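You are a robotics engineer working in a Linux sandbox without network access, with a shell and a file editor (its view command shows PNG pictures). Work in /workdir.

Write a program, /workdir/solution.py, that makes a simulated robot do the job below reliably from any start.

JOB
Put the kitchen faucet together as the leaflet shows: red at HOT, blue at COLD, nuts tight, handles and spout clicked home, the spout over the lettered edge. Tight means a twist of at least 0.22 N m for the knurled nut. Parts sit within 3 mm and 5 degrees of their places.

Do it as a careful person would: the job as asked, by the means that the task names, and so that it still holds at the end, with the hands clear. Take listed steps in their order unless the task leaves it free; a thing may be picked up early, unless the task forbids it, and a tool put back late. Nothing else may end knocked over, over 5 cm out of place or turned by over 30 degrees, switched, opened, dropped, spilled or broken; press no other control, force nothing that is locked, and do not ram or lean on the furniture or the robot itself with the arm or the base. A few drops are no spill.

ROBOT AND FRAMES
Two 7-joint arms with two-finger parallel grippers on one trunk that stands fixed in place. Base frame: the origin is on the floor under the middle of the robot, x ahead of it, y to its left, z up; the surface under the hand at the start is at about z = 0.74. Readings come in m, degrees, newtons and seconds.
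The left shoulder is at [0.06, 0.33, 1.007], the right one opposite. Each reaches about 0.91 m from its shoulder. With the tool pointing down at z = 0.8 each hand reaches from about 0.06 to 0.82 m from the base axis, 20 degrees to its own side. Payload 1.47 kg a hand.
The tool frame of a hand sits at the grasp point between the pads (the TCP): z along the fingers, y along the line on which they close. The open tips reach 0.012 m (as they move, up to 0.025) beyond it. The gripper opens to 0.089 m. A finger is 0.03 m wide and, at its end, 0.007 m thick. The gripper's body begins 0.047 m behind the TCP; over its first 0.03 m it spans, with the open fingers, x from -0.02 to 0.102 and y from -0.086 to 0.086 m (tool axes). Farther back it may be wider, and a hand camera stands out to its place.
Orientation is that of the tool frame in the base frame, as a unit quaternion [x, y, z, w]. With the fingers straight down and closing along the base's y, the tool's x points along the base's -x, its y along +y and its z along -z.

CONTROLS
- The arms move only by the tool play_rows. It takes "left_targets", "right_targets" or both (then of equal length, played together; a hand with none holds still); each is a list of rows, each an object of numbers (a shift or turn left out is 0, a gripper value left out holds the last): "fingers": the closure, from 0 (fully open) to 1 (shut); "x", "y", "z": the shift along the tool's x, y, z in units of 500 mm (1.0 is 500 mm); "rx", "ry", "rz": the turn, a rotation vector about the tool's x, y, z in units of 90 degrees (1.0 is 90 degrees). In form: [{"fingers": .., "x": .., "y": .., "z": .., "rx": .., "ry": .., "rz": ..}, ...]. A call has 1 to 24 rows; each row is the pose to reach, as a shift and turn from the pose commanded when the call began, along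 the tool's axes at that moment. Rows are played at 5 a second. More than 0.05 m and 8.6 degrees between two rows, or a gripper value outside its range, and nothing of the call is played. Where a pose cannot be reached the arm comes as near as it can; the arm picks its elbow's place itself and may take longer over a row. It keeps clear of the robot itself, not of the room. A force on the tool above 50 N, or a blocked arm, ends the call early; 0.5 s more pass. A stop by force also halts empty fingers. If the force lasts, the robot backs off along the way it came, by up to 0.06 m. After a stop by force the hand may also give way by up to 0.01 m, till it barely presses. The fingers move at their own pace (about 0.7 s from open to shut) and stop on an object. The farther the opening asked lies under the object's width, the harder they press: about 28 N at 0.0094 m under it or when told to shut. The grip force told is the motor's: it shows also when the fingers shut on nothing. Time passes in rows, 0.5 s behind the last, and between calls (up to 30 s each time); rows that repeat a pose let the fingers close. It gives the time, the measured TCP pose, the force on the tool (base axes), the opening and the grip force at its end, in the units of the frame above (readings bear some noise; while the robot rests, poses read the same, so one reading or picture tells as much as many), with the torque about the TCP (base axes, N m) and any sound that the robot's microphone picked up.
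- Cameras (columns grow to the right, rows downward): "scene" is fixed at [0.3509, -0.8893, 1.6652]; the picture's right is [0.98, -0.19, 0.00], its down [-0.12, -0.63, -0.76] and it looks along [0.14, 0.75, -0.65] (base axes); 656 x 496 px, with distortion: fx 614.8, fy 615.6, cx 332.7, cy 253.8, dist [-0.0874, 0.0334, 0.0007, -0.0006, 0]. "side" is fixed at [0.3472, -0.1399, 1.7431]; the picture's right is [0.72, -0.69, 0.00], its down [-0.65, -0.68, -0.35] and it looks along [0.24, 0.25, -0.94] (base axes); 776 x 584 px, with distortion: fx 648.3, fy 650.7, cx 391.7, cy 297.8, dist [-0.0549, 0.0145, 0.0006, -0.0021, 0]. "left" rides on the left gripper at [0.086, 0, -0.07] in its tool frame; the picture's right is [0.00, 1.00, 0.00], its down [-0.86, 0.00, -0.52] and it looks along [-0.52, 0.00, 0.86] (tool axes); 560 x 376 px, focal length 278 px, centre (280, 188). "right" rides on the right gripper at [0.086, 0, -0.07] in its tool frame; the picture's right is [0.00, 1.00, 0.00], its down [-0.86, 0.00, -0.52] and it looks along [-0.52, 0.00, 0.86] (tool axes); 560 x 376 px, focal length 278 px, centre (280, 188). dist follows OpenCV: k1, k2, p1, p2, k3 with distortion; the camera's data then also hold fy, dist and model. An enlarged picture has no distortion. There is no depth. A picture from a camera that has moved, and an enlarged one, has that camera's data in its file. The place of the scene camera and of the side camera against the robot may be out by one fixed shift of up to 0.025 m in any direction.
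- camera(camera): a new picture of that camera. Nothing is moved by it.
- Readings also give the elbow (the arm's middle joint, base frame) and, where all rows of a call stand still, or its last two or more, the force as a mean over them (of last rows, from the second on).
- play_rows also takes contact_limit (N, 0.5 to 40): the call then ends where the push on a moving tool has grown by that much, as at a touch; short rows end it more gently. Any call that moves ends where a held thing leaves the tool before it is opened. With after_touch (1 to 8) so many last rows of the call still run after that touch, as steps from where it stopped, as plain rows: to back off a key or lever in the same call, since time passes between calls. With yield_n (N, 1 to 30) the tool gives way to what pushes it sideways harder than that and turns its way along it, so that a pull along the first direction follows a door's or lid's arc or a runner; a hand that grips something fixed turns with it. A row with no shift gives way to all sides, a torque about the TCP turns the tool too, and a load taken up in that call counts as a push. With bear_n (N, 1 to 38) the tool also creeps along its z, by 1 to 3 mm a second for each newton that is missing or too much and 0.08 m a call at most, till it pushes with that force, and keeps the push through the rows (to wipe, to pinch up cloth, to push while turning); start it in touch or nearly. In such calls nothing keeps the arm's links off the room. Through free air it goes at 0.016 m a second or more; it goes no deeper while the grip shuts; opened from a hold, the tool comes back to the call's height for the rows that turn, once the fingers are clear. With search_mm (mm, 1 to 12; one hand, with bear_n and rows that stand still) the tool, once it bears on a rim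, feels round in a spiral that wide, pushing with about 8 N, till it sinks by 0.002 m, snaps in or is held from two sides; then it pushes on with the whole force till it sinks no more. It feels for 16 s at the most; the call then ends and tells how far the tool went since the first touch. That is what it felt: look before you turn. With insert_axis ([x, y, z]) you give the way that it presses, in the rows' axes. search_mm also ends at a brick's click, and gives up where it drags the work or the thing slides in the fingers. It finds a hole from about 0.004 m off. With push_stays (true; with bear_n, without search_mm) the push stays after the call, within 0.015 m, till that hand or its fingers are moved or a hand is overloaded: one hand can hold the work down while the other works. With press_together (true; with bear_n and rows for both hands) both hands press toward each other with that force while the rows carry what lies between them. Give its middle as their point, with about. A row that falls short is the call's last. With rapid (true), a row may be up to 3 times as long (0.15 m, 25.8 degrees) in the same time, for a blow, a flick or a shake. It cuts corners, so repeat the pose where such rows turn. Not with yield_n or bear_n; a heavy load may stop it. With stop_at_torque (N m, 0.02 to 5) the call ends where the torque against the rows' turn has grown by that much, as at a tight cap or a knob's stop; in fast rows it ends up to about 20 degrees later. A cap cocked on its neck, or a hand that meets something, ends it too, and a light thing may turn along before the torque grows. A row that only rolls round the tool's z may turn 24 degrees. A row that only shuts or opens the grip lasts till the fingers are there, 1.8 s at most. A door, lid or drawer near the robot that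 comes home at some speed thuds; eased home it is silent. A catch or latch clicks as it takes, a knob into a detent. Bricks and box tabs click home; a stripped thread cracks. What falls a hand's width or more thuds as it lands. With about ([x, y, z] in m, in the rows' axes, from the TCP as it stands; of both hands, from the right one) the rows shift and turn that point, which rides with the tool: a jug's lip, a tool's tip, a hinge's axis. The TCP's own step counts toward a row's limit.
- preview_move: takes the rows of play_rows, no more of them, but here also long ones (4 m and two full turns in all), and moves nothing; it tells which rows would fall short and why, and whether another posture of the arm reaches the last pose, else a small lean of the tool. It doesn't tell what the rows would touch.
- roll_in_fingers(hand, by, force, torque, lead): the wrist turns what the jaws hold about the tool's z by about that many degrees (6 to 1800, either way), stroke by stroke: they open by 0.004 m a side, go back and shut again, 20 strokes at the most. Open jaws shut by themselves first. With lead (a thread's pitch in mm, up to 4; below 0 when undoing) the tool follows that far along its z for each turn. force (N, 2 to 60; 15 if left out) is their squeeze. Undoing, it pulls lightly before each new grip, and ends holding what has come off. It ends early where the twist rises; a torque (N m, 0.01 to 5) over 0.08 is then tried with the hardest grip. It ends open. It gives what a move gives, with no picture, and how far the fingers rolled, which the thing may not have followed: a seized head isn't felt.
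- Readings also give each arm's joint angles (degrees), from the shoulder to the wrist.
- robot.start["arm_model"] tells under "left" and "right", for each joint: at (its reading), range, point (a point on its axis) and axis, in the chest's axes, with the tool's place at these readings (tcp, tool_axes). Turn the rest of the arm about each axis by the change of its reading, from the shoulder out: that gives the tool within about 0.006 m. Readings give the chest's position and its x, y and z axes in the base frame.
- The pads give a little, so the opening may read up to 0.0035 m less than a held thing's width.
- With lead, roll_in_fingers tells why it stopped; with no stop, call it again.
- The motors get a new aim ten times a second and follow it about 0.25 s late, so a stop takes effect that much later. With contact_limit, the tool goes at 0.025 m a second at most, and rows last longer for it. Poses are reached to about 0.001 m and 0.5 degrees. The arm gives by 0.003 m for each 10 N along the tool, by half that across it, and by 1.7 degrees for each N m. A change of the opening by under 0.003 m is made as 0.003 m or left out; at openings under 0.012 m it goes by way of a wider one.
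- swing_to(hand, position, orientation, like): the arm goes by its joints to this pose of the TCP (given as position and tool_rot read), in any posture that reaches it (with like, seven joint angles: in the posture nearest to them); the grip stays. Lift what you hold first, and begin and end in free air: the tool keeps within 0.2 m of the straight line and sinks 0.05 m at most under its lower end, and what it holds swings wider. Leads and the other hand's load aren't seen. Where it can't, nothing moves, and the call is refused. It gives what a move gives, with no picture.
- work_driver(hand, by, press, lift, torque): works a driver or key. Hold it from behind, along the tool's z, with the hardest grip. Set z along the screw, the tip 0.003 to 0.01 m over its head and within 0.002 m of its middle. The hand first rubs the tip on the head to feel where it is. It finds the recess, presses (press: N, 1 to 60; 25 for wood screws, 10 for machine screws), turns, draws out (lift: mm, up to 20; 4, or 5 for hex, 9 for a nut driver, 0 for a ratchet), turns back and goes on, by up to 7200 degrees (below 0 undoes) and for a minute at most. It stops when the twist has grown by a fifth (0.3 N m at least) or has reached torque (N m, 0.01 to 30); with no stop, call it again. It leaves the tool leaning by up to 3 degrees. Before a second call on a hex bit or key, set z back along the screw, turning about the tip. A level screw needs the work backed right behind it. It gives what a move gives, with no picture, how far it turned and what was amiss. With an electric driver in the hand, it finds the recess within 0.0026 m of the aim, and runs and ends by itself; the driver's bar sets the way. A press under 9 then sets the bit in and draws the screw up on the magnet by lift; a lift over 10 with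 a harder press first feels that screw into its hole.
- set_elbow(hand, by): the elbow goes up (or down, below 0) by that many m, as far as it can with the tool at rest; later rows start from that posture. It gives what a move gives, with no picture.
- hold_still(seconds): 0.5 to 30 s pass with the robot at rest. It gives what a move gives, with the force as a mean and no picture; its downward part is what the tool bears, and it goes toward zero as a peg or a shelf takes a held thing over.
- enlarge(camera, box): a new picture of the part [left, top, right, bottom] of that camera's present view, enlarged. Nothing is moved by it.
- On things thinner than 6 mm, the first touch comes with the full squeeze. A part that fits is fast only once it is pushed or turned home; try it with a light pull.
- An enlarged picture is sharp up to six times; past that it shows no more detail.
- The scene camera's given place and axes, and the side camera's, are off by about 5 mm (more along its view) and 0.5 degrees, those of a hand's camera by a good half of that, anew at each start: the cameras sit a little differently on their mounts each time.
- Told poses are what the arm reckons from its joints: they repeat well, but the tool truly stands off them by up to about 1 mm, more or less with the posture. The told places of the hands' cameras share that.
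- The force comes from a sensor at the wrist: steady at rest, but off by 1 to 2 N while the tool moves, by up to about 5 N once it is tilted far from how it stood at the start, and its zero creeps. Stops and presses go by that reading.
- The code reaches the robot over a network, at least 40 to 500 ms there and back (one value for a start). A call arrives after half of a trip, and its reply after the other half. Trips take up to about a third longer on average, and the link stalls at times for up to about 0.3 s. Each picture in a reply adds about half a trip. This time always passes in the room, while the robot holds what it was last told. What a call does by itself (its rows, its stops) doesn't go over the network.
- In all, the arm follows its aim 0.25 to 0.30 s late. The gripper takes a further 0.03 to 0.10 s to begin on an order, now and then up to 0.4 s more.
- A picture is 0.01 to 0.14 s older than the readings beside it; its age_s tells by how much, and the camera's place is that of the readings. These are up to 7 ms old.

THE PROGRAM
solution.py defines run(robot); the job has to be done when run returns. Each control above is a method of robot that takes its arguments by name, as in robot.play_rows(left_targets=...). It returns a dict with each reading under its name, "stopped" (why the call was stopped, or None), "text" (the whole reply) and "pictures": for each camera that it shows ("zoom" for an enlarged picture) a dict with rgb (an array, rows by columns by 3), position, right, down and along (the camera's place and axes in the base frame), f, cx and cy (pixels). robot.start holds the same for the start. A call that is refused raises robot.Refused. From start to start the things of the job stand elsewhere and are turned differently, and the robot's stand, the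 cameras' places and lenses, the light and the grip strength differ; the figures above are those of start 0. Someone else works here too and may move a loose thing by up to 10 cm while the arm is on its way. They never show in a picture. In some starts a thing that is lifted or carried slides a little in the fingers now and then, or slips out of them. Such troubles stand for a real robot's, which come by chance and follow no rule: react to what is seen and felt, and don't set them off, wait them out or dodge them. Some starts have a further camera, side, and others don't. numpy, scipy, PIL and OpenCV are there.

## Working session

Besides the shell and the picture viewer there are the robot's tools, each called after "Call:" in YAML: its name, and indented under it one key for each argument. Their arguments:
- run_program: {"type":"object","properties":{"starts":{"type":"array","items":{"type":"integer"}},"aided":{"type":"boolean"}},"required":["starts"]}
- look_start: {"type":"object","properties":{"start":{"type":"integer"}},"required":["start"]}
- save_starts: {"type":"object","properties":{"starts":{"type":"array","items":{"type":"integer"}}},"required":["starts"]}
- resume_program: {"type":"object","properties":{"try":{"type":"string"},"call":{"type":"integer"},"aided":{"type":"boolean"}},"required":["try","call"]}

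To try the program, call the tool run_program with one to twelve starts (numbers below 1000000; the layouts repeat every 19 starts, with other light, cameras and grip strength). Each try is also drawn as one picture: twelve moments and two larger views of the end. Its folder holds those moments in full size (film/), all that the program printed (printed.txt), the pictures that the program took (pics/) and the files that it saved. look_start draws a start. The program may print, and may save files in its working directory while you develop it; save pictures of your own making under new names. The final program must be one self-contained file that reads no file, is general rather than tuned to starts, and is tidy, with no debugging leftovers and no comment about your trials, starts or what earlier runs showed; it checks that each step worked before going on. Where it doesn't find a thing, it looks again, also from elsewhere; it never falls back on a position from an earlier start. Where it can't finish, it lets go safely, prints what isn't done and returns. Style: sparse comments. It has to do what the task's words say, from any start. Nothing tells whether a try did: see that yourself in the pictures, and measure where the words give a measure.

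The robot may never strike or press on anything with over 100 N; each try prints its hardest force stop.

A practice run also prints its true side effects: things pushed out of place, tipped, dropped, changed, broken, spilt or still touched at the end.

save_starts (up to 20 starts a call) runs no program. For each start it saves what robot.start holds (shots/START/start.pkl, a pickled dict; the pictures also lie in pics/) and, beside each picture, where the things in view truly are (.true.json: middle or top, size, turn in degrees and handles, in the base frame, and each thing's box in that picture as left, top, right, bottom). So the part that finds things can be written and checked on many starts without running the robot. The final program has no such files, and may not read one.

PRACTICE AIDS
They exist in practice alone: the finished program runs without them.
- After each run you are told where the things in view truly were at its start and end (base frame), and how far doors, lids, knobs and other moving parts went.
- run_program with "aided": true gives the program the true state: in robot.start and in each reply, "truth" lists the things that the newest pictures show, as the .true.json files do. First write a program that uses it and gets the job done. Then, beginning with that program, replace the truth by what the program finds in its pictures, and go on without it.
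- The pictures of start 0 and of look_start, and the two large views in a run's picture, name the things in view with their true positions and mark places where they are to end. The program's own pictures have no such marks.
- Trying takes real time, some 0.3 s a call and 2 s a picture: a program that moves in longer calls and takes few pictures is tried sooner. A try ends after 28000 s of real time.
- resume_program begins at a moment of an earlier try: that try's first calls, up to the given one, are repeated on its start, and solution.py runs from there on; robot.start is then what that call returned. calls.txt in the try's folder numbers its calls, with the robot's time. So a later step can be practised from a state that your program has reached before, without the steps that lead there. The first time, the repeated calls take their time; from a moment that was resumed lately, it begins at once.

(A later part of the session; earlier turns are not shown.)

```bash
cd /workdir; cat src/f_bench.py
```

```text
# ---------------------------------------------------------------- the bench

# The camera's place from the middle of the work (ahead, outward, up) with the hand's yaw and pitch.
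SURVEY = [(-0.14, 0.22, 0.33, 18, -3), (-0.22, 0.04, 0.35, 25, -8), (-0.06, 0.05, 0.35, 105, -12),
          (0.06, 0.12, 0.34, 165, -22), (0.06, 0.28, 0.30, 220, -18), (-0.08, 0.34, 0.32, 285, 0)]
WORKSPACE = np.array([0.35, -0.45, TABLE]), np.array([0.95, 0.45, TABLE + 0.1])


def room(balls, solids, table=True):
    """The least clearance of the balls; it is exact up to 0.02 m."""
    clear = (distance_to(solids, balls[:, :3], balls[:, 3] + 0.02) - balls[:, 3]).min()
    return min(clear, (balls[:, 2] - balls[:, 3]).min() - TABLE) if table else clear


def skin_balls(shape, pose):
    points = carry(pose, shape.skin[::max(1, len(shape.skin) // 200)])
    return np.c_[points, np.zeros(len(points))]


class Bench:
    """The two arms and what is known of the table: where things are and how to get round them."""

    def __init__(self, robot):
        self.robot, self.readings = robot, dict(robot.start)
        self.arms = [Arm(robot, self.readings, name) for name in SIDES]
        self.parts = make_parts()
        self.body = self.holder = self.known_table = None
        self.fixed, self.cloth = [], Balls(np.zeros((0, 4)))

    def other(self, arm):
        return self.arms[arm is self.arms[0]]

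    def solids(self, *without):
        return self.fixed + [(part.shape, part.pose) for part in self.parts if not (part.lost or part in without)]

    def obstacles(self, *without):
        """The solids, the cloth, and the space in which a lost part may be."""
        unsure = [(Shape([Block((-220, -220, 0), (220, 220, 100 + 1.3 * part.size / MM))]),
                   frame([*part.middle[:2], TABLE])) for part in self.parts if part.lost and part.pose is not None]
        return self.solids(*without) + unsure + [(self.cloth, np.eye(4))]

    def keep_off(self, arm):
        """The other arm, with the distance that the robot keeps from itself."""
        return [(Balls(self.other(arm).balls() + (0, 0, 0, 0.025)), np.eye(4))]

    def low_way(self, arm, start, end, back, is_clear):
        """Postures that draw the load back by that much and then carry it no higher than it takes."""
        hands = [arm.forward(joints)[0] for joints in np.linspace(start, end, 13)]
        loads = np.array([carry(hand @ arm.held, arm.load.shape.middle) for hand in hands])
        line = np.linspace(loads[0], loads[-1], 13) - np.outer(1 - np.linspace(0, 1, 13) ** 6, back * EX)

        def posture(k, height):
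            return arm.solve(arm.within_reach(shifted(hands[k], (*line[k, :2], height) - loads[k])))

        def least_height(k):
            for height in (line[:, 2].min() if k else line[0, 2]) + np.arange(0, 0.2, 0.01):
                joints = posture(k, height)
                if joints is None or is_clear(joints, 0.018 + 0.15 * arm.load.size):
                    break
            return height

        heights = maximum_filter1d([*map(least_height, range(12)), line[12, 2]], 3)
        heights = np.minimum(np.maximum.accumulate(heights), np.maximum.accumulate(heights[::-1])[::-1])
        return round(heights.max() / 0.04), [posture(k, height) for k, height in enumerate(heights)]

    def routes(self, arm, goal, clearance):
        """Clear ways to the goal as lists of postures, the low and roomy ones first."""
        start, end = arm.read("joint angles"), arm.solve(goal)
        if end is None:
            raise Trouble(f"the {arm.name} hand cannot reach where it should go")
        ends = [(clearance(joints), arm.forward(joints)[0][:3, 3]) for joints in (start, end)]

        def is_clear(joints, wanted):
            place = arm.forward(joints)[0][:3, 3]
            return clearance(joints) > min(wanted, *(at - 0.003 + 0.15 * np.linalg.norm(place - there)
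                                                     for at, there in ends))

        def ways():
            lows = [self.low_way(arm, start, end, back, is_clear) for back in (0, 0.03, 0.06) if arm.load]
            for _, way in sorted(lows, key=lambda low: low[0]):
                yield 0.014, way
            for wanted, rise in product((0.035, 0.014), (None, 0, 0.04, 0.09, 0.15)):
                height = 0 if rise is None else max(arm.aim[2, 3], goal[2, 3]) + rise
                yield wanted, [arm.solve(arm.within_reach(shifted(pose, (height - pose[2, 3]) * EZ)))
                               for pose in (arm.aim, goal) if height - pose[2, 3] > 0.005]
            for _ in range(80):
                above = [arm.solve(arm.within_reach(shifted(backed(pose, RANDOM.uniform(0, 0.08)),
                                                            RANDOM.uniform((-0.1, -0.08, 0), (0.04, 0.08, 0.15)))))
                         for pose in (arm.aim, goal)]
                if all(joints is not None for joints in above):
                    middle = np.mean(above, axis=0) + RANDOM.normal(size=7) * (15, 15, 0, 15, 15, 15, 0)
                    yield 0.014, [above[0], middle, above[1]]

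        for wanted, way in ways():
            if all(joints is not None for joints in way) and all(
                    is_clear(joints, wanted) for joints in arm.sweep([start, *way, end], 0.018)):
                yield [start, *way, end]

    def legs(self, arm, way, clearance):
        """The poses of a way, closer together at its ends and near things, cut into calls."""
        postures, index, poses = arm.sweep(way, 0.0025), 0, []
        while index < len(postures):
            pace = min(4 + min(index, len(postures) - index) / 4, 1 + 160 * clearance(postures[index]))
            index += int(np.clip(pace, 3, 12 if arm.load else 14))
            poses.append(arm.forward(postures[min(index, len(postures)) - 1])[0])
        return [poses[first:first + 21] for first in range(0, len(poses), 21)]

    def travel(self, arm, goal, width=None):
        """Goes through free air; the jaws go to the width on the way, if one is given."""
        obstacles, widest = self.obstacles(arm.load) + self.keep_off(arm), max(arm.width, width or 0)

        def clearance(joints):
            pose = arm.forward(joints)[0]
            balls = [hand_balls(pose, widest), arm.link_balls(joints)]
            if arm.load:
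                balls.append(skin_balls(arm.load.shape, pose @ arm.held))
            return room(np.vstack(balls), obstacles)

        arm.raise_elbow()
        ways = self.routes(arm, goal, clearance)
        for _ in range(16):
            way = next(ways, None)
            if way is None:
                break
            for leg in self.legs(arm, way, clearance):
                if not arm.can_follow(leg):
                    break
                if arm.follow(leg, width):
                    self.doubt(arm)
                    raise Trouble(f"the {arm.name} hand was stopped on its way")
                if gap(arm.pose, leg[-1])[0] > 0.008 or gap(arm.pose, leg[-1])[1] > 3:
                    note("short", arm.name, arm.readings["text"][-300:], gap(arm.pose, leg[-1]))
                    raise Trouble(f"the {arm.name} hand fell short")
                arm.raise_elbow()
                ways = self.routes(arm, goal, clearance)
            else:
                note("travel", arm.name, len(way), arm.read("joint angles"), arm.solve(goal), gap(arm.pose, goal)[0] / MM, self.readings["clock"])
                return
        raise Trouble(f"no clear way for the {arm.name} hand")

    def doubt(self, arm):
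        """After a bump, a loose part near the hand may be elsewhere than was thought."""
        for part in self.parts:
            if not (part.lost or part.done or part is arm.load):
                part.lost = room(hand_balls(arm.pose, arm.width), [(part.shape, part.pose)], False) < 0.04

    def parked(self, arm):
        return frame((0.3, arm.side * 0.47, 1.05), hand_axes(arm.side * 120))

    def park(self, arm):
        if gap(arm.pose, self.parked(arm))[0] > 0.02:
            self.travel(arm, self.parked(arm), 0)

    def view(self, arm, picture):
        view = View(picture, arm.name, arm.mount)
        view.hide(np.vstack([hand_balls(arm.pose, arm.width), self.other(arm).balls()]))
        return view

    def enlarged(self, arm, left, top, scale):
        box = [float(value) for value in (left, top, left + 560 * scale, top + 376 * scale)]
        return arm.call("enlarge", camera=arm.name, box=box)["pictures"]["zoom"]

    def look_wide(self, arm):
        """The hand camera's whole view at twice its size."""
        tiles = [[self.enlarged(arm, left, top, 0.5) for left in (0, 280)] for top in (0, 188)]
        rgb = np.vstack([np.hstack([tile["rgb"] for tile in row]) for row in tiles])
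        return self.view(arm, {**tiles[0][0], "rgb": rgb})

    def look_at(self, arm, point, radius):
        x, y, depth = carry(inverse(arm.pose @ CAMERA), point)
        scale = float(np.clip(278 * radius / max(depth, 0.01) / 188, 1 / 6, 1))
        corner = 278 * np.array([x, y]) / max(depth, 0.01) + np.array([280, 188]) * (1 - scale)
        return self.view(arm, self.enlarged(arm, *np.clip(corner, 0, np.array([560, 376]) * (1 - scale)), scale))

    def take_vantage(self, arm, points, radius, seen_from, part, slant):
        """Brings a camera where it sees the points of a part well, from another side than before."""
        other, middle = [(Balls(self.other(arm).balls()), np.eye(4))], np.mean(points, axis=0)
        options = []
        for yaw, off, farther in product(range(0, 360, 15), (-25, -12, 0, 12), (0, 0.07, 0.15, 0.25)):
            rotation = hand_axes(yaw, slant + off - 22)
            eye = middle - (0.14 + min(1.2 * radius, 0.16) + farther) * hand_axes(yaw, slant + off)[:, 2]
            pose = frame(eye - rotation @ CAMERA[:3, 3], rotation)
            if np.linalg.norm(backed(pose, 0.247)[:3, 3] - arm.shoulder) < 0.715:
                sights = np.vstack([np.linspace(point + 0.03 * unit(eye - point), eye, 16) for point in points])
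                hidden = distance_to(self.solids(part) + other, sights).reshape(-1, 16).min(1) < 0.008
                alike = max([abs(unit(eye - middle) @ unit(before - middle)) for before in seen_from], default=0)
                if alike < 0.95 and not hidden.all():
                    options.append((3 * (alike ** 2 + hidden.sum()) + 4 * farther + abs(off) / 40
                                    + gap(pose, arm.pose)[0], pose))
        obstacles, tries = self.obstacles() + self.keep_off(arm), 0
        for _, pose in sorted(options, key=lambda option: option[0]):
            joints = arm.solve(pose, 0.01)
            if joints is None or tries == 4:
                continue
            if room(np.vstack([hand_balls(pose, 0), arm.link_balls(joints)]) + (0, 0, 0, 0.025), obstacles) > 0.015:
                try:
                    self.travel(arm, pose, 0)
                    return True
                except Trouble as trouble:
                    note("vantage", trouble)
                    tries += 1
        note("no vantage", arm.name, len(options), tries)
        return False

    def overlook(self, centre):
        views = []
        for arm in self.arms:
            self.park(self.other(arm))
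            for ahead, outward, up, yaw, pitch in SURVEY:
                eye = np.array([centre[0] + ahead, centre[1] + arm.side * outward, TABLE + up])
                rotation = hand_axes(heading(eye - arm.shoulder) + arm.side * yaw, pitch)
                try:
                    self.travel(arm, arm.within_reach(frame(eye - rotation @ CAMERA[:3, 3], rotation)), 0)
                except Trouble:
                    continue
                views.append(self.look_wide(arm))
        return views

    def region(self, wider=0.0):
        centre = self.body[:3, 3]
        return np.array([WORKSPACE[0][0], centre[1] - 0.44 - wider, TABLE]), centre + (0.27, 0.44 + wider, 0)

    def survey(self):
        """Finds the body, calibrates the hand cameras on the way, and then finds everything else."""
        first = [self.view(arm, self.robot.start["pictures"][arm.name]) for arm in self.arms]
        centre = find_body(first, *WORKSPACE)[:3, 3]
        for arm in self.arms:
            if gap(arm.pose, self.parked(arm))[0] > 0.02:
                arm.swing(self.parked(arm))
        for _ in range(3):
            views = self.overlook(np.clip(centre, (0.55, -0.25, 0), (0.75, 0.25, 1)))
            mounts, points = calibrate(views)
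            for view in views:
                view.set_mount(mounts[view.hand])
            body, support = fit(BODY, find_body(views, *WORKSPACE), views, LYING, (5, 4, 3, *FINE))
            if support > SURE and np.linalg.norm(body[:3, 3] - centre) < 0.08:
                break
            centre = body[:3, 3] if support > SURE else RANDOM.uniform(*WORKSPACE)
        if support < SURE:
            raise Trouble("the faucet body was not found")
        mounts = refit_mounts(mounts, body, views)
        for each in self.arms:
            each.mount = mounts[each.name]
        for view in views:
            view.set_mount(mounts[view.hand])
        self.body = fit(BODY, body, views, LYING)[0]
        low, high = self.region()
        self.cloth = find_cloth(views, low, high)
        self.fixed = [(BODY, self.body), *find_leaflet(points, [(BODY, self.body)])]
        fixtures = find_fixtures((HOLDER, RACK), views, low, high, [*self.fixed, (self.cloth, np.eye(4))])
        note("fixtures", *[(inverse(self.body) @ pose)[:3, 3] / MM for pose in fixtures.values()])
        if HOLDER not in fixtures:
            raise Trouble("the spout's holder was not found")
        self.holder = fixtures[HOLDER]
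        self.fixed += fixtures.items()
        find_parts(self.parts, views, low, high, self.fixed)
        self.map_table()
        return True

    def map_table(self):
        """The table surely reaches as far as the things that lie on it."""
        points = np.vstack([carry(pose, shape.skin) for shape, pose in self.solids()] + [self.cloth.balls[:, :3]])
        self.known_table = ConvexHull(points[abs(points[:, 2] - TABLE - 0.015) < 0.02, :2]).equations

    def pictures_of(self, part, point, radius, count, look):
        """Up to that many pictures of a point from different sides, by the nearer hand first."""
        views, solids = [], self.solids()
        while distance_to(solids, point[None])[0] < 0.008:
            point = point + 0.01 * EZ
        for arm in sorted(self.arms, key=lambda arm: np.linalg.norm(arm.shoulder - point)):
            if len(views) < 2:
                self.park(self.other(arm))
                while len(views) < count and self.take_vantage(
                        arm, [point], radius, [view.eye for view in views], part, 28):
                    views.append(look(arm).discount(solids))
        return views

    def find(self, part):
        """Looks for a lost part near where it was last, and then all over the table."""
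        if part.pose is not None:
            near, span = np.array([*part.middle[:2], TABLE]), 0.16 + part.size
            views = self.pictures_of(part, near + 0.03 * EZ, span, 4, self.look_wide)
            note("search", part, part.pose, 0.0, views)
            if views and self.found_in(part, views, near - (span, span, 0), near + span):
                return
        for shift in (0, 0.06, 0.1):
            views = self.overlook(self.body[:3, 3] + RANDOM.uniform(-shift, shift, 3))
            views = [view.discount(self.solids()) for view in views]
            note("overlook", part, part.pose, 0.0, views)
            if self.found_in(part, views, *self.region(0.12)):
                return
        raise Hopeless(f"the {part.name} is nowhere to be seen")

    def found_in(self, part, views, low, high):
        """Searches the pictures, and takes a closer look at what they suggest."""
        if part.pose is not None and self.found_in_place(part, views):
            return True
        others = self.solids()
        for guess in find_fallen(part, views, low, high, others)[:4]:
            middle = carry(guess, part.shape.middle)
            close = self.pictures_of(part, middle, part.size + 0.06, 3,
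                                     lambda arm: self.look_at(arm, middle, part.size + 0.02)) or views
            pose, support = (fit_spout(guess, close, others) if part.shape is SPOUT
                             else fit_placed(part, [guess], close, others, 0.05))
            note("inspect", part, pose, support, close)
            if self.accept(part, pose, support - 0.05, close):
                return True
        return False

    def accept(self, part, pose, support, views):
        if support > SURE and has_colour(part, pose, views) and is_vacant(part, pose, self.solids()):
            part.pose, part.lost = on_table(part, pose), False
        return not part.lost

    def found_in_place(self, part, views):
        """Tries the places where a part is likeliest: where it was, on the table below, and on its seat."""
        seat, others = part.nearest_turn(self.body @ part.seat, part.pose), self.solids()
        if part.shape is SPOUT:
            fits = [fit_spout(part.pose, views, others)]
            fits += [fit_plugged(frame(at[:3, 3], upright(part.pose, 0)[:3, :3]), views, others)
                     for at in (seat, self.holder) if gap(at, part.pose)[0] < 0.06]
        else:
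            starts = [part.pose, upright(part.pose, TABLE), seat, shifted(seat, part.tight * EZ)]
            fits = [fit_placed(part, [start], views, others, 0.05) for start in starts]
        pose, support = best_of(fits)
        note("in place", part, pose, support, [])
        return self.accept(part, pose, support - 0.08, views)

    def register(self, view, landmark):
        """Shifts a view so that it shows a fixture where that is known to be."""
        shape, pose = landmark
        others = [(part.shape, part.pose) for part in self.parts if not (part.lost or part.done)]
        seen, support = fit(shape, pose, [view], (3, 3, 0, 0, 0, 0), others=others, pivot=view.pose)
        note("register", view.hand, (seen - pose)[:3, 3] / MM, support)
        if support > 0.07 and gap(seen, pose)[0] < 0.005:
            view.set_mount(inverse(view.told) @ shifted(view.pose, pose[:3, 3] - seen[:3, 3]))
        return view
```

```bash
cd /workdir; cat src/g_plan.py
```

```text
# ---------------------------------------------------------------- grasps

# How much wider than the part the jaws open, the clearance and the spare reach asked, and the cost.
MARGINS = [(0.022, 0.006, 0.012, 0.0), (0.012, 0.003, 0.004, 0.8), (0.007, 0.0012, 0.001, 2.0)]
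APPROACH = 0.065
TILTS = (-8, 8, *range(0, 360, 15), *range(38, 360, 90), *range(52, 360, 90))

Grasp = namedtuple("Grasp", "arm pinch width opening way_out goal")


def pinches(grips):
    """All ways to close the jaws on a part: the hand's poses in its frame, widths and costs."""
    poses, widths, costs = [], [], []
    for a, b, width, turns, cost in grips:
        a, b = np.array(a) * MM, np.array(b) * MM
        line = np.linspace(-0.5, 0.5, 12)[:, None] * np.linalg.norm(b - a) * EZ
        spins = np.array([frame((a + b) / 2, aligning(EZ, b - a) @ turn(EZ * (angle - 90))) for angle in turns])
        for tilt, depth, aside in product(TILTS, (2, 5, 8, 11, 15), (0, -8, 8)):
            tips = spun(EY * (180 + tilt)) @ frame((aside * MM, 0, depth * MM))
            x, _, z = carry(inverse(tips), line).T / MM
            contact = np.mean(np.clip(-z / 7, 0, 1) * np.clip((15.5 - abs(x)) / 3, 0, 1))
            if contact > 0.28:
                poses.append(spins @ backed(tips, tip_reach(width * MM)))
                widths += [width * MM] * len(spins)
                costs += [cost + 1.5 * (1 - contact) + abs(aside) / 25 + depth / 100] * len(spins)
    return np.concatenate(poses), np.array(widths), np.array(costs)


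def level_shifts(lengths):
    return [turn(EZ * angle) @ EX * length * MM for length in lengths for angle in range(0, 360, 15)]


def slides_freely(shape, pose, steps, solids):
    before = np.minimum(distance_to(solids, carry(pose, shape.skin)), MM)
    return all((distance_to(solids, carry(shifted(pose, step), shape.skin)) > before - 1.5 * MM).all()
               for step in steps)


def way_out(shape, pose, solids):
    """The shortest level shift after which a part can be lifted straight up."""
    in_a_hole = distance_to(solids, carry(pose, shape.skin)).min() < -7 * MM
    for shift in [] if in_a_hole else [np.zeros(3), *level_shifts((6, 12, 20, 30, 45))]:
        rises = [shift + EZ * rise * MM for rise in (3, 6, 10, 15, 22, 30, 40, 55)]
        if slides_freely(shape, pose, [*np.linspace(0, shift, 6)[1:], *rises], solids):
            return shift
    return np.zeros(3)


def reaches(arm, stops, spare, obstacles):
    """Whether the arm gets to all the poses in much the same posture."""
    postures = []
    for stop in stops:
        postures.append(arm.solve(stop, spare))
        if postures[-1] is None:
            return False
    return np.ptp(postures, axis=0).max() < 45 and room(arm.link_balls(postures[0]), obstacles) > 0.015


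def plan_grasp(bench, part, pose, goals, margins=MARGINS, steepest=68, grips=None):
    """The best grasp that takes the part from the pose to one of the goals, or None."""
    obstacles = bench.obstacles(part)
    shift = way_out(part.shape, pose, bench.solids(part))
    poses, widths, costs = pinches(grips or part.grips)
    tilts = np.degrees(np.arccos(np.clip(-poses[:, :3, 2] @ np.array([pose, *goals])[:, 2, :3].T, -1, 1)))
    goal_tilts, tilts = tilts[:, 1:], np.array([tilts[:, 0], tilts[:, 1:].min(1)])
    costs = costs + ((tilts / 45) ** 2 + tilts / 40).sum(0)
    for failed in part.failed:
        costs += 1.5 * (np.linalg.norm(poses[:, :3, 3] - failed[:3, 3], axis=1) < 0.02) * (
            np.einsum("nij,ij->n", poses[:, :3, :3], failed[:3, :3]) > 2.7)
    hands = pose @ poses
    tips = hands[:, 2, 3] + hands[:, 2, 2] * [tip_reach(width) for width in widths] - TABLE
    tips -= 0.0155 * abs(hands[:, 2, 0]) + (widths / 2 + 0.01) * abs(hands[:, 2, 1])
    usable = np.flatnonzero((tilts.max(0) < steepest) & (tips > 2.4 * MM))
    options = sorted((costs[k] + margin[3] + 0.6 * np.linalg.norm(hands[k, :3, 3] - arm.shoulder), k, m, a)
                     for k in usable for m, margin in enumerate(margins) for a, arm in enumerate(bench.arms)
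                     if np.linalg.norm(hands[k, :3, 3] - 0.247 * hands[k, :3, 2] - arm.shoulder) < 0.725)
    order = np.argsort([gap(goal, pose)[1] * (len(part.turns) > 1) for goal in goals], kind="stable")

    @lru_cache(maxsize=None)
    def pick_room(k, m):
        closed = hand_balls(hands[k], widths[k] + 0.004)
        if room(closed, [(part.shape, pose)], False) < 0.5 * MM or room(closed, []) < 1.5 * MM:
            return -1
        opened = [hand_balls(backed(hands[k], by), widths[k] + margins[m][0]) for by in (0, 0.02, 0.04, APPROACH)]
        clear = min(room(closed, obstacles, False), room(opened[0], obstacles, False))
        if clear < margins[m][1] or room(np.vstack(opened), [(part.shape, pose)], False) < MM:
            return -1
        lifted = [hand_balls(shifted(hands[k], shift + rise * EZ), widths[k]) for rise in (0, 0.02, 0.04)]
        return min(clear, room(np.vstack(opened[1:] + lifted), obstacles, False))

    @lru_cache(maxsize=None)
    def can_place(rounded, width, m, a):
        hand = np.array(rounded).reshape(4, 4)
        stops = (hand, shifted(hand, part.lift * EZ), backed(hand, 0.04))
        if not reaches(bench.arms[a], stops, margins[m][2], obstacles):
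            return False
        balls = [hand_balls(shifted(hand, rise * EZ), width) for rise in (0, part.lift / 2, part.lift)]
        balls += [hand_balls(backed(hand, by), width + margins[m][0]) for by in (0, 0.02, 0.04)]
        return room(np.vstack(balls), obstacles) > margins[m][1] / 4 + MM

    for _, k, m, a in options[:15000]:
        arm, hand = bench.arms[a], hands[k]
        stops = (hand, backed(hand, APPROACH), shifted(hand, shift + 0.04 * EZ))
        if pick_room(k, m) < margins[m][1] or not reaches(arm, stops, margins[m][2], obstacles):
            continue
        for g in order[goal_tilts[k, order] < min(tilts[1, k] + 10, steepest)]:
            if can_place(tuple((goals[g] @ poses[k]).round(5).ravel()), widths[k], m, a):
                return Grasp(arm, poses[k], widths[k], min(widths[k] + margins[m][0], OPEN), shift, goals[g])
    return None


def turned(goal, turns):
    return [goal @ spun(EZ * angle) for angle in turns]


def holder_goals(bench):
    """The spout upright in its holder, the bend clear of the faucet."""
    goals = turned(frame(bench.holder[:3, 3], bench.body[:3, :3]), sorted(range(0, 181, 15), key=lambda angle: abs(angle - 35)))
    others = [solid for solid in bench.obstacles(bench.parts[-1]) if solid[0] is not HOLDER]
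    return [goal for goal in goals if room(skin_balls(SPOUT, goal), others, False) > 0.012]


def free_rests(bench, part, least):
    """For each way in which the part can lie, the roomiest place near the robot; the best first."""
    spots, rests = floor_grid(*bench.region(), 0.015), []
    for lean in part.leans:
        for yaw in (0,) if abs(lean[2, 2]) > 0.999 and part.turns is ROUND else range(0, 360, 30):
            pose = resting(part.shape, turn(EZ * yaw) @ lean, np.zeros(3))
            skin = carry(pose, part.shape.skin[::max(1, len(part.shape.skin) // 40)])
            beyond = (spots[:, None, :2] + skin[:, :2]) @ bench.known_table[:, :2].T + bench.known_table[:, 2]
            inside = spots[beyond.max((1, 2)) < 0.015]
            clear = distance_to(bench.obstacles(part), (inside[:, None] + skin).reshape(-1, 3), 0.05)
            clear = clear.reshape(len(inside), len(skin)).min(1)
            worth = np.minimum(clear, 0.045) - 0.05 * np.linalg.norm(inside - (0.52, 0, TABLE), axis=1)
            if len(inside) and clear[worth.argmax()] > least:
                rests.append((worth.max(), shifted(pose, inside[worth.argmax()])))
    return [pose for _, pose in sorted(rests, key=lambda rest: -rest[0])]


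def plan_by_stages(bench, part, goals, least):
    """A grasp that lays the part down so that a second one gets it to a goal, or at least into the open."""
    rests = [rest for rest in free_rests(bench, part, least)
             if angle_between(rest[2, :3], part.pose[2, :3]) < 130 or part.shape is not SPOUT]
    hemmed_in = part.shape is not SPOUT and room(skin_balls(part.shape, part.pose), bench.solids(part), False) < 0.02
    for steepest in (50, 68, None) if hemmed_in else (50, 68):
        for rest in list(rests):
            if not steepest or plan_grasp(bench, part, rest, goals, MARGINS[:2], steepest):
                grasp = plan_grasp(bench, part, part.pose, turned(rest, part.turns))
                if grasp:
                    return grasp
                rests = [other for other in rests if other is not rest]
    return None


def plan_drag(bench, plate, goals):
    """How to draw the plate into the open by a corner of the shut fingers in its middle hole.

    Returns the arm, the hand's pose in the plate's frame and the shift, or None.
    """
    obstacles, hooks = bench.obstacles(plate), []
    for roll, pitch, side in product((0, 12, -12), (35, -35, 50, -50), (90, -90)):
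        rotation = turn(EY * roll) @ hand_axes(side, pitch)
        corner = np.array([0.015 * np.sign(-rotation[2, 0]), 0, tip_reach(0)])
        hooks.append(frame(0.008 * EZ - rotation @ corner, rotation))
    arms = sorted(bench.arms, key=lambda arm: np.linalg.norm(arm.shoulder - plate.middle))
    for margins in (MARGINS[:1], MARGINS[:2]):
        for shift in level_shifts((12, 20, 28, 36, 50)):
            pose = shifted(plate.pose, shift)
            if abs(unit(shift) @ pose[:3, 0]) < 0.7 or not slides_freely(
                    PLATE, plate.pose, np.linspace(0, 1.15 * shift, 6)[1:], obstacles):
                continue
            if not plan_grasp(bench, plate, pose, goals, margins, 20):
                continue
            for hook, arm in product(hooks, arms):
                hand = plate.pose @ hook
                stops = [hand, shifted(hand, 1.3 * shift), shifted(hand, 0.04 * EZ)]
                if room(np.vstack([hand_balls(stop, 0) for stop in stops]), obstacles, False) > 0.004 \
                        and reaches(arm, stops, 0.008, obstacles):
                    return arm, hook, shift
    return None
```

```bash
cd /workdir; cat src/h_job.py; cat devnote.py
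```

```text
# ---------------------------------------------------------------- the job

PUSH, TWIST, STROKE = 43.0, 0.4, 150


class Job(Bench):
    """Takes the parts to their seats one by one, and looks and feels whether each step worked."""

    def __init__(self, robot):
        super().__init__(robot)
        self.spout = self.parts[-1]
        self.grasp = self.origin = None

    # ---- what is where

    def seat(self, part):
        return self.body @ part.seat

    def faucet(self):
        """The body with what has been put on it, as a landmark."""
        pieces = [Placed(part.shape, inverse(self.body) @ part.pose) for part in self.parts if part.done]
        return Shape([Placed(BODY, np.eye(4)), *pieces]), self.body

    def height(self, part):
        return part.pose[2, 3] - self.seat(part)[2, 3]

    def on_axis(self, part):
        """Whether the part stands on or in its post, however it is turned."""
        return (np.linalg.norm((part.pose - self.seat(part))[:2, 3]) < 0.003
                and angle_between(part.pose[:3, 2], EZ) < 4.5 and abs(self.height(part)) < part.tight + 0.004)

    def misturn(self, part, pose):
        """By how much the part in this pose has yet to be turned about its post."""
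        return turn_of(part.nearest_turn(self.seat(part), pose) @ inverse(pose))[2]

    def stowed(self, part):
        return part is self.spout and part.pose[2, 2] > 0.99 and gap(part.pose, self.holder)[0] < 0.006

    def in_holder(self, yaw, sag=2.3):
        """The spout in its holder, where its weight tips it as far as the hole allows."""
        plug = frame(0.013 * EZ)
        return frame(self.holder[:3, 3], turn(EZ * yaw)) @ plug @ spun(-EY * sag) @ inverse(plug)

    def lose(self, part, why):
        part.lost = True
        raise Trouble(f"the {part.name} {why}")

    # ---- looking

    def plugged(self, part):
        return part is self.spout and (self.stowed(part) or self.on_axis(part))

    def glance(self, arm, part):
        """Corrects the part's pose from one close picture; True if it was much as thought."""
        views, others = [self.look_at(arm, part.middle, part.size + 0.01)], self.solids(part)
        if self.plugged(part):
            near = fit(SPOUT, part.pose, views, (0.15, 0.15, 0, 0.2, 0.2, 1), FINE, others, part.pose)
            far = fit_plugged(part.pose, views, others)
        else:
            near = fit(part.shape, part.pose, views, (1, 1, 0, 0, 0, 1), FINE, others)
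            far = fit(part.shape, part.pose, views, LYING, (4, 3, *FINE), others)
        pose, support = far if far[1] > near[1] + 0.04 else near
        if part.turns is ROUND:
            pose = part.nearest_turn(pose, part.pose)
        note("confirm", part, pose, support, views)
        if support < SURE + (-0.03 if part is self.spout else 0.05):
            self.lose(part, "is not where it was")
        (distance, angle), part.pose = gap(pose, part.pose), pose
        return distance < 0.007 and angle < 6

    def confirm(self, arm, part):
        if not self.glance(arm, part):
            self.lose(part, "has shifted")

    def watch(self, arm, part, landmark, stay=False):
        """Pictures of a part by the hand at work and, from the side, by the other one."""
        observer, radius, tall = self.other(arm), part.size + 0.02, part is self.spout
        points = carry(part.pose, [(0, 0, 0.01), (-2 * BEND * MM, 0, 0.11), on_bend(90) * MM]
                       if tall else [part.shape.middle / 2])
        views = []
        if tall and not arm.load:
            self.take_vantage(arm, points, radius, [observer.eye], part, 55)
        for each in (arm, observer) if stay else (arm,):
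            view = self.look_at(each, points.mean(0), radius)
            if each is arm or view.shows(carry(part.pose, part.shape.skin)).mean() > 0.3:
                views.append(view)
        for each in (observer,) if arm.load else (observer, arm):
            while len(views) < 2 + tall and self.take_vantage(
                    each, points, radius, [view.eye for view in views], part, 55):
                views.append(self.look_at(each, points.mean(0), radius))
        return [self.register(view, landmark) for view in views] if landmark else views

    def measure_hold(self, arm, landmark, stay):
        """Finds how the load truly sits in the hand, as seen from the landmark."""
        part = arm.load
        views = self.watch(arm, part, landmark, stay)
        pose, support = fit_held(part, arm.pose, views, self.solids(part))
        note("hold", part, pose, support, views)
        if support < SURE:
            raise Trouble(f"the {part.name} cannot be made out in the hand")
        part.pose = part.nearest_turn(pose, part.pose) if part.turns is ROUND else pose
        arm.held = inverse(arm.pose) @ part.pose

    def review(self, arm, part, landmark, stay=False):
        """Finds how a part stands after the hand has left it."""
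        views, others = self.watch(arm, part, landmark, stay), self.solids(part)
        if self.plugged(part):
            start = self.in_holder(heading(part.pose[:, 0])) if self.stowed(part) else part.pose
            pose, support = fit_plugged(start, views, others)
        elif part is self.spout:
            pose, support = fit_spout(part.pose, views, others)
        else:
            starts = [shifted(part.pose, rise * EZ) for rise in np.arange(0, part.tight + MM, 0.006)]
            pose, support = fit_placed(part, starts, views, others, 0.07 * (part.pose[2, 2] > 0.99))
        note("review", part, pose, support, views)
        if support < SURE:
            self.lose(part, "is not where it was put")
        part.pose = on_table(part, pose)

    # ---- taking and leaving

    def withdraw(self, arm, by=0.04):
        arm.move(backed(arm.pose, by), touch=15)

    def let_go(self, arm, by=0.04):
        arm.load = None
        arm.grip(self.grasp.opening)
        self.withdraw(arm, by)

    def take_hold(self, part, grasp):
        arm, self.grasp = grasp.arm, grasp
        note("take", part.name, arm.name, grasp.opening, grasp.way_out, angle_between((part.pose @ grasp.pinch)[:3, 2], -EZ), angle_between((grasp.goal @ grasp.pinch)[:3, 2], -EZ), grasp.goal[:3, 3])
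        self.park(self.other(arm))
        self.travel(arm, backed(part.pose @ grasp.pinch, APPROACH), grasp.opening)
        self.confirm(arm, part)
        hand = part.pose @ grasp.pinch
        part.failed.append(grasp.pinch)
        if arm.move(backed(hand, APPROACH - 0.005), touch=8) or arm.reach(hand, touch=6):
            if gap(arm.pose, hand)[0] > 0.004:
                self.withdraw(arm, APPROACH)
                self.lose(part, "could not be reached")
            arm.move(backed(arm.pose, MM))
        arm.grip(0)
        note("gripped", arm.width, grasp.width, arm.read("grip_force"), arm.read("force"))
        if not -0.006 < arm.width - grasp.width < 0.004:
            self.let_go(arm, APPROACH)
            self.lose(part, "was missed")
        part.failed.pop()
        arm.load, arm.held, arm.gripped, self.origin = part, inverse(arm.pose) @ part.pose, arm.width, part.pose

    def lift(self, arm):
        part, shift, snaps = arm.load, self.grasp.way_out, arm.snaps
        if self.stowed(part) or self.on_axis(part):
            if self.stowed(part):
                arm.move(self.in_holder(heading(part.pose[:, 0]), 0) @ inverse(arm.held), touch=12)
            caught = arm.push(-0.03, PUSH if part.fast else 25, arm.read("mean force")) < 0.02
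            part.fast = part.fast and arm.snaps == snaps
            caught = caught or part.fast
        else:
            caught = shift.any() and arm.move(shifted(arm.pose, shift), touch=15)
        if caught or arm.move(shifted(arm.pose, (self.origin[2, 3] + 0.04 - part.pose[2, 3]) * EZ), touch=20):
            part.failed.append(self.grasp.pinch)
            arm.move(self.origin @ inverse(arm.held), touch=8)
            self.let_go(arm, APPROACH)
            self.lose(part, "is caught on something")
        part.fast = False

    def put_back(self, arm):
        """Lays the load down where it came from or, failing that, below where it is."""
        part, shift = arm.load, self.grasp.way_out
        part.failed.append(self.grasp.pinch)
        if not arm.move(shifted(arm.pose, 0.02 * EZ), touch=15):
            hand = self.origin @ inverse(arm.held)
            try:
                self.park(self.other(arm))
                self.travel(arm, shifted(hand, shift + 0.045 * EZ))
                if not arm.move(shifted(hand, shift), touch=4):
                    arm.move(hand, touch=6)
            except Trouble:
                if arm.load:
                    arm.move(shifted(arm.pose, (TABLE - arm.pose[2, 3]) * EZ), touch=4)
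        self.let_go(arm, APPROACH)
        part.lost = True

    def recover(self):
        """Gets both hands empty and clear of everything."""
        for arm in self.arms:
            try:
                arm.settle()
                if arm.load:
                    self.put_back(arm)
            except Trouble as trouble:
                print(trouble)
                return self.recover()
            if arm.read("grip_force") > 5 and arm.width > 0.003:
                arm.grip(min(arm.width + 0.015, OPEN))
            for _ in range(6):
                balls = hand_balls(arm.pose, arm.width)
                if room(balls, self.obstacles()) < 0.01:
                    way = unit(EZ - arm.pose[:3, 2]) if room(balls, self.solids()) < 0.01 else EZ
                    arm.move(arm.within_reach(shifted(arm.pose, 0.04 * way)), touch=12)
        return None

    # ---- putting on

    def lower(self, arm, hand, zero):
        """Lowers the load as far as it goes freely, feeling for the hole if it lands on a rim."""
        def left():
            return arm.pose[2, 3] - hand[2, 3] - arm.load.tight

        arm.move(shifted(hand, (arm.load.tight - 0.002) * EZ), touch=4)
        note("lowered", left() / MM, arm.read("mean force") - zero)
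        if left() > 0.004:
            down = arm.aim[:3, :3].T @ -EZ
            arm.play([arm.aim] * 3, bear_n=8, search_mm=4, insert_axis=down.tolist())
            note("searched", left() / MM, (arm.pose - hand)[:3, 3] / MM, arm.read("mean force") - zero)
            if left() > 0.004:
                arm.push(left(), 12, zero)
        return left() < 0.004

    def insert(self, arm, goal, landmark):
        """Brings the load from above its goal into it; returns the force's zero."""
        part = arm.load
        for attempt in range(4):
            self.measure_hold(arm, landmark, attempt > 0)
            hand = part.nearest_turn(goal, part.pose) @ inverse(arm.held)
            if attempt == 0 and gap(arm.pose, hand)[1] > 2:
                arm.reach(shifted(hand, part.lift * EZ), touch=6)
                continue
            arm.reach(shifted(hand, (part.lift - 0.004) * EZ), touch=6)
            zero = arm.read("mean force")
            if self.lower(arm, hand, zero):
                return zero
            arm.move(shifted(hand, part.lift * EZ), touch=20)
        raise Trouble(f"the {part.name} does not go in")

    def drive_home(self, arm, zero):
        """Pushes the load on. Where it slides in the fingers, they come to bear on its flange."""
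        part, above = arm.load, self.height(arm.load)
        arm.push(above + 0.012, PUSH, zero, None if part.tight < 0.01 else arm.pose[2, 3] - above + 0.003)

    def transfer(self, part, grasp, landmark):
        """Takes a part to the grasp's goal: on the faucet, in the holder or, with no landmark, on the table."""
        arm = grasp.arm
        self.take_hold(part, grasp)
        self.lift(arm)
        snaps = arm.snaps
        self.travel(arm, shifted(grasp.goal, part.lift * EZ) @ inverse(arm.held))
        if landmark:
            zero = self.insert(arm, grasp.goal, landmark)
            if landmark[0] is not HOLDER and part.tight and part.shape is not NUT:
                part.fittings += 1
                self.drive_home(arm, zero)
        else:
            self.measure_hold(arm, None, False)
            hand = grasp.goal @ inverse(arm.held)
            arm.move(shifted(hand, 0.02 * EZ), touch=6)
            arm.move(shifted(hand, -0.004 * EZ), touch=3)
        self.let_go(arm)
        part.pose, part.fast = part.nearest_turn(grasp.goal, part.pose), arm.snaps > snaps
        self.review(arm, part, landmark, stay=True)

    def drag(self, plate, arm, hook, shift):
        self.park(self.other(arm))
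        self.travel(arm, shifted(plate.pose @ hook, 0.04 * EZ), 0)
        self.confirm(arm, plate)
        hand, play = plate.pose @ hook, 0.011 * unit(shift)
        note('drag', shift / MM, turn_of(hook))
        stopped = (arm.move(shifted(hand, 0.03 * EZ), touch=6) or arm.reach(hand, touch=4)
                   or arm.move(shifted(hand, shift + play), touch=12))
        arm.move(shifted(arm.pose, -0.3 * play), touch=12)
        arm.move(shifted(arm.pose, 0.04 * EZ), touch=15)
        if stopped:
            self.lose(plate, "could not be drawn out")
        plate.pose = shifted(plate.pose, shift)
        self.glance(arm, plate)

    def advance(self, part, goals, landmark, least=0.008):
        """Takes a part to one of the goals or a stage nearer; False if there is no way."""
        grasp = plan_grasp(self, part, part.pose, goals, MARGINS[:2], grips=LOW_GRIPS if self.plugged(part) else None)
        if not grasp and part.shape is PLATE and part.pose[2, 2] > 0.999 and part.pose[2, 3] < TABLE + 0.005:
            plan = plan_drag(self, part, goals)
            if plan:
                self.drag(part, *plan)
                return True
        grasp = grasp or plan_grasp(self, part, part.pose, goals)
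        if not grasp:
            grasp, landmark = plan_by_stages(self, part, goals, least), None
        if grasp:
            self.transfer(part, grasp, landmark)
        return bool(grasp)

    # ---- making fast

    def hover(self, part, height, width, stroke=0):
        """Brings a hand straight over the part's seat, with room for a stroke about it.

        Returns the arm and the pose that has its fingertips at the height over the seat.
        """
        place = self.seat(part)[:3, 3] + (height + tip_reach(width)) * EZ
        obstacles = self.obstacles(*(other for other in self.parts if other is part or other.done))
        options = []
        for arm, yaw in product(self.arms, range(0, 360, 15)):
            hands = [frame(place, hand_axes(yaw - by)) for by in np.linspace(0, stroke, stroke // 20 + 1)]
            postures = [arm.solve(hand, 0.002) for hand in [*hands, shifted(hands[0], 0.03 * EZ)]]
            if all(joints is not None for joints in postures) and np.ptp(postures, axis=0)[6] < stroke + 20:
                clear = room(np.vstack([hand_balls(hand, width) for hand in hands]), obstacles)
                cost = np.linalg.norm(place - arm.shoulder) + abs(np.mean(postures, axis=0)[6]) / 2000
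                options.append((cost - 20 * min(clear, 0.015), clear, arm, hands[0]))
        _, clear, arm, hand = min(options, key=lambda option: option[0], default=(0, 0, None, None))
        if clear < 0.002:
            raise Trouble(f"no hand can work on the {part.name}")
        self.park(self.other(arm))
        self.travel(arm, shifted(hand, 0.03 * EZ), width)
        view = self.look_at(arm, part.middle, part.size + 0.02)
        eye = view.eye
        return arm, shifted(hand, (eye - self.register(view, self.faucet()).eye) * (1, 1, 0))

    def tighten(self, nut):
        arm, hand = self.hover(nut, 0.003 + max(self.height(nut), 0), 0.062, STROKE + 10)
        if arm.move(shifted(hand, 0.025 * EZ), touch=6) or arm.reach(hand, touch=6):
            self.withdraw(arm)
            self.lose(nut, "could not be reached")
        for _ in range(14):
            reply = arm.call("roll_in_fingers", hand=arm.name, by=STROKE, force=25, torque=TWIST, lead=2)
            arm.settle()
            note("rolled", reply["fingers rolled"], reply["strokes"], reply["stopped"], (arm.pose - hand)[:3, 3] / MM, turn_of(arm.pose @ inverse(hand)), arm.width, reply["clock"])
            if reply["stopped"]:
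                nut.fast = "torque asked for" in reply["stopped"]
                break
            hand = frame([*hand[:2, 3], max(arm.pose[2, 3], hand[2, 3] - MM)], hand[:3, :3])
            arm.follow(straight(arm.aim, hand, 0.02)[::-4][::-1])
        arm.grip(0.062)
        self.withdraw(arm)
        nut.pose = self.seat(nut)
        self.review(arm, nut, self.faucet())

    def press_home(self, part):
        """Presses on the top of a part with the shut fingers."""
        above = self.height(part)
        arm, hand = self.hover(part, part.shape.high[2] + above, 0)
        arm.reach(shifted(hand, 0.005 * EZ), touch=6)
        snaps = arm.snaps
        arm.push(above + 0.009, PUSH, arm.read("mean force"))
        self.withdraw(arm)
        part.pose, part.fast = part.nearest_turn(self.seat(part), part.pose), arm.snaps > snaps
        self.review(arm, part, self.faucet())

    def press_spout(self, spout):
        grasp = plan_grasp(self, spout, spout.pose, [self.seat(spout)], grips=LOW_GRIPS)
        if not grasp:
            raise Trouble("no hand can work on the spout")
        arm, snaps = grasp.arm, grasp.arm.snaps
        self.take_hold(spout, grasp)
        self.drive_home(arm, arm.read("mean force"))
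        self.let_go(arm)
        spout.pose, spout.fast = self.seat(spout), arm.snaps > snaps
        self.review(arm, spout, self.faucet())

    # ---- the order of work

    def step(self, part):
        """One step toward having the part home; True once it is."""
        allowed = 4.5 if part.fittings > 2 else 3 if part is self.spout else 3.7
        if abs(self.misturn(part, part.pose)) > allowed or not self.on_axis(part):
            lying = part is self.spout and not self.plugged(part)
            if not (lying and self.advance(part, holder_goals(self), (HOLDER, self.holder))
                    or self.advance(part, turned(self.seat(part), part.turns), self.faucet())):
                part.impasses += 1
                if part.impasses > 3:
                    raise Hopeless(f"the {part.name} cannot be gripped as it lies")
                self.lose(part, "needs another look before it can be gripped")
        elif self.height(part) < 0.002 and (part.fast or not 0 < part.tight < 0.01):
            part.done = True
            if part.turns is ROUND:
                part.pose = part.nearest_turn(self.seat(part), part.pose)
        elif part.shape is NUT:
            self.tighten(part)
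        elif part is self.spout:
            self.press_spout(part)
        else:
            self.press_home(part)
        return part.done

    def stow(self, spout):
        """One step toward standing the spout in its holder; True once that is done or has to wait."""
        return self.stowed(spout) or not self.advance(spout, holder_goals(self), (HOLDER, self.holder), 0.02)

    def persist(self, step, tries, part=None):
        """Repeats a step until it has worked, clearing up after each mishap."""
        for _ in range(tries):
            try:
                for each in self.parts if part else ():
                    if each.lost and (each is part or each.pose is not None):
                        self.find(each)
                if step(part) if part else step():
                    return True
            except MISHAPS as trouble:
                print(trouble)
                note("TROUBLE", trouble)
                self.recover()
        return False

    def work(self):
        if not self.persist(self.survey, 4):
            raise Hopeless("the table could not be surveyed")
        self.persist(self.stow, 8, self.spout)
        for part in self.parts:
            self.persist(lambda part: True, 3, part)
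        for part in self.parts:
            if not self.persist(self.step, 16, part):
                raise Hopeless(f"the {part.name} would not go on")
            note("DONE", part.name, self.readings["clock"])

    def leave(self):
        """Gets the hands empty and well away."""
        self.recover()
        for arm in self.arms:
            self.persist(lambda: self.park(arm) or True, 3)


def run(robot):
    job = Job(robot)
    try:
        job.work()
    except Hopeless as hopeless:
        print(hopeless)
    job.leave()
    undone = [part.name for part in job.parts if not part.done]
    print("not done: " + ", ".join(undone) if undone else "the faucet is together")
# dev only: prints notes, compares fits with the truth, keeps the views
import pickle as _pk, time as _tm
np.set_printoptions(precision=2,suppress=True,linewidth=200)
_D=dict(job=None,n=0,truth={})
_F=open('notes.txt','w')
def _p(*a,**k): print(*a,file=_F,flush=True)
_init=Job.__init__
def _i(self,robot):
    _D['job']=self;_init(self,robot)
Job.__init__=_i
_call=Arm.call
def _c(self,control,**k):
    load,self.load=self.load,None
    r=_call(self,control,**k)
    self.load=load
    if r.get('truth'): _D['truth']=r['truth']
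    st=r.get('stopped')
    if r.get('heard') or (st and control!='roll_in_fingers'): _p('    [%s %s t=%.0f p=%s] %s | %s'%(self.name,control,r['clock'],self.pose[:3,3]/MM,(st or '').split('; the comm')[0].replace('the force on the tool changed by as much as was asked','touch')[:110],r.get('heard') or ''))
    if load: self.check_hold(st or '')
    return r
Arm.call=_c
def note(*a):
    if len(a)==5 and isinstance(a[1],Part):
        tag,p,pose,su,views=a
        if pose is None: pose=np.eye(4)
        prior=pose if p.pose is None else p.pose
        key={'hot handle':'red cap','cold handle':'blue cap','hot nut':'nut','cold nut':'nut','spout':'faucet spout'}.get(p.name,p.name)
        c=carry(pose,p.shape.middle);t=[t for t in _D['truth'] if key in t['name']]
        tr=''
        if t:
            t=min(t,key=lambda t:np.linalg.norm(c-t['centre']));tr='| true-fit %s yaw %s tilt %s'%((t['centre']-c)/MM,t.get('yaw'),t.get('tilt'))
        _p('  %s#%d %s s=%.2f d=%s r=%s yaw %.1f tilt %.1f %s'%(tag,_D['n'],p.name,su,(c-carry(prior,p.shape.middle))/MM,turn_of(pose@inverse(prior)),heading(pose[:,0]),angle_between(pose[:3,2],EZ),tr))
        if views:
            J=_D['job'];V=[]
            for v in views:
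                w=dict(v.__dict__);w['levels']={};V.append(w)
            _pk.dump(dict(tag=tag,name=p.name,prior=p.pose,pose=pose,views=V,poses=[q.pose for q in J.parts],lost=[q.lost for q in J.parts],fixed=[(x.low,x.high,y) for x,y in J.fixed],done=[q.done for q in J.parts],body=J.body,holder=J.holder,hands=[(x.pose,x.width) for x in J.arms],truth=_D['truth']),open('n%03d.pkl'%_D['n'],'wb'))
            _D['n']+=1
    else:
        _p('  ',*[('%.3f'%x if isinstance(x,float) else x) for x in a])
_note=note
def note(*a):
    if a and isinstance(a[0],str) and a[0]=='TROUBLE' and not isinstance(a[1],Trouble):
        import traceback;_p(traceback.format_exc())
    _note(*a)
```

```bash
cd /workdir; cat t14.py par.sh t50.py; ls runs | tail -12; ls shots; cat shots/0/pics/*scene.true.json | head -60
```

```text
from dev import *
for s in map(int,sys.argv[1:]):
    V,st=load2(s);t0=time.time()
    M,pts=calibrate(V)
    for v in V: v.set_mount(M[v.hand])
    lo,hi=np.array([0.35,-0.45,TABLE]),np.array([0.95,0.45,TABLE+0.1])
    B,su=fit(BODY,find_body(V,lo,hi),V,LYING,(5,4,3,2,1.2))
    M=refit_mounts(M,B,V)
    for v in V: v.set_mount(M[v.hand])
    B,su=fit(BODY,B,V,LYING);t1=time.time()
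    fx=[(BODY,B),(HOLDER,B@frame([0.05,-0.225,0])),(RACK,B@frame([0,0.225,0]))]
    fx+=find_leaflet(pts,fx)
    lo,hi=np.array([0.35,B[1,3]-0.42,TABLE]),np.array([B[0,3]+0.25,B[1,3]+0.42,TABLE])
    cloth=find_cloth(V,lo-0.1,hi+0.1)
    P=make_parts();find_parts(P,V,lo,hi,fx)
    txt=f'{s} {len(V)} {su:.2f} {len(fx)} {len(cloth.balls)} y{cloth.balls[:,1].max()-B[1,3]:.3f} |'
    for p in P:
        if p.lost: txt+=' MISS '+p.name;continue
        key={'hot handle':'red cap','cold handle':'blue cap','hot nut':'nut','cold nut':'nut','spout':'faucet spout'}.get(p.name,p.name)
        e=min([np.linalg.norm(p.middle-t['centre']) for t in st['truth'] if key in t['name']]+[9])/MM
        txt+=' %.1f'%e
    print(txt.replace('0.','.'),'t %.0f %.0f'%(t1-t0,time.time()-t1),flush=True)
    if 0: pickle.dump(dict(B=B,M=M,leaf=(fx[3][0].low,fx[3][0].high,fx[3][1]),cloth=cloth.balls,poses=[p.pose for p in P]),open(f'v/world{s}.pkl','wb'))
#!/bin/bash
(python $1 0 1 2 3 4 5 6 7 8 9 > o1.txt 2>&1 &  python $1 10 11 12 13 14 15 16 17 18 > o2.txt 2>&1; wait); cat o1.txt o2.txt
from t35 import *
def bench_at(run,n):
    D=case(run,n);s=int(run.split('start')[1])%19;b=bench_of(s)
    b.body=D['body'];b.holder=D['holder'];b.fixed=D['solids'][:4]
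    for p,q,l,d in zip(b.parts,D['poses'],D['lost'],D['done']): p.pose,p.lost,p.done=q,l,d
    p=[p for p in b.parts if p.name==D['name']][0];p.pose,p.lost=D['pose'],False
    return D,b,p
if __name__=='__main__':
    D,b,p=bench_at(sys.argv[1],int(sys.argv[2]));print(D['tag'],p.middle,p.pose[:3,2],[distance_to([s],carry(p.pose,p.shape.skin),1).min().round(3) for s in b.fixed])
    mont(shown(D),'v/m.png',3,500)
    poses,widths,costs=pinches(p.grips);hands=p.pose@poses;ob=b.obstacles(p)
    tips = hands[:, 2, 3] + hands[:, 2, 2] * [tip_reach(width) for width in widths] - TABLE
    tips -= 0.0155 * abs(hands[:, 2, 0]) + (widths / 2 + 0.01) * abs(hands[:, 2, 1])
    u=np.flatnonzero((hands[:,2,2]<-0.37)&(tips>2.4*MM));print(len(u))
    import collections;C=collections.Counter()
    for k in u:
        cl=[room(hand_balls(hands[k],widths[k]+0.007),[s],False)>0.0012 for s in b.fixed]
        r=b.arms[0].solve(hands[k],0.001) is not None
        r2=r and reaches(b.arms[0],(hands[k],backed(hands[k],APPROACH),shifted(hands[k],0.04*EZ)),0.001,ob)
        C[(round(widths[k]/MM),tuple(map(int,cl)),r,bool(r2))]+=1
    for k in sorted(C): print(k,C[k])
032_start67
032_start68
032_start71
032_start74
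033_start76
033_start77
033_start78
033_start79
033_start80
033_start81
033_start82
033_start83
0
1
10
11
12
13
14
15
16
17
18
2
3
4
5
6
7
8
9
{"time_s": 0.0, "things": [{"name": "deck plate", "centre": [0.537, 0.049, 0.748], "size": [0.26, 0.054, 0.016], "yaw": -94.0, "tilt": 0, "foot_top_z": [0.74, 0.756], "box": [326, 249, 366, 339]}, {"name": "hot cartridge", "centre": [0.535, 0.218, 0.768], "size": [0.028, 0.028, 0.056], "yaw": -162.0, "tilt": 0, "foot_top_z": [0.74, 0.796], "box": [323, 224, 335, 246]}, {"name": "cold cartridge", "centre": [0.782, 0.248, 0.768], "size": [0.028, 0.028, 0.056], "yaw": -164.0, "tilt": 0, "foot_top_z": [0.74, 0.796], "box": [421, 205, 433, 226]}, {"name": "spout collar", "centre": [0.415, 0.086, 0.752], "size": [0.041, 0.041, 0.024], "yaw": 124.0, "tilt": 0, "foot_top_z": [0.74, 0.763], "box": [276, 275, 295, 296]}, {"name": "knurled nut", "centre": [0.481, 0.282, 0.75], "size": [0.042, 0.042, 0.02], "yaw": -178.0, "tilt": 0, "foot_top_z": [0.74, 0.76], "box": [293, 219, 312, 236]}, {"name": "red capped handle", "centre": [0.448, -0.128, 0.757], "size": [0.056, 0.056, 0.034], "yaw": -95.0, "tilt": 0, "foot_top_z": [0.74, 0.774], "box": [303, 342, 333, 369]}, {"name": "knurled nut", "centre": [0.439, 0.205, 0.75], "size": [0.042, 0.042, 0.02], "yaw": -66.0, "tilt": 0, "foot_top_z": [0.74, 0.76], "box": [279, 241, 299, 259]}, {"name": "blue capped handle", "centre": [0.506, -0.202, 0.757], "size": [0.056, 0.056, 0.034], "yaw": 180.0, "tilt": 0, "foot_top_z": [0.74, 0.774], "box": [341, 367, 371, 395]}, {"name": "faucet spout", "centre": [0.579, -0.085, 0.779], "size": [0.039, 0.13, 0.195], "yaw": 58.0, "tilt": 88, "foot_top_z": [0.733, 0.825], "box": [334, 287, 421, 365]}]}
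```

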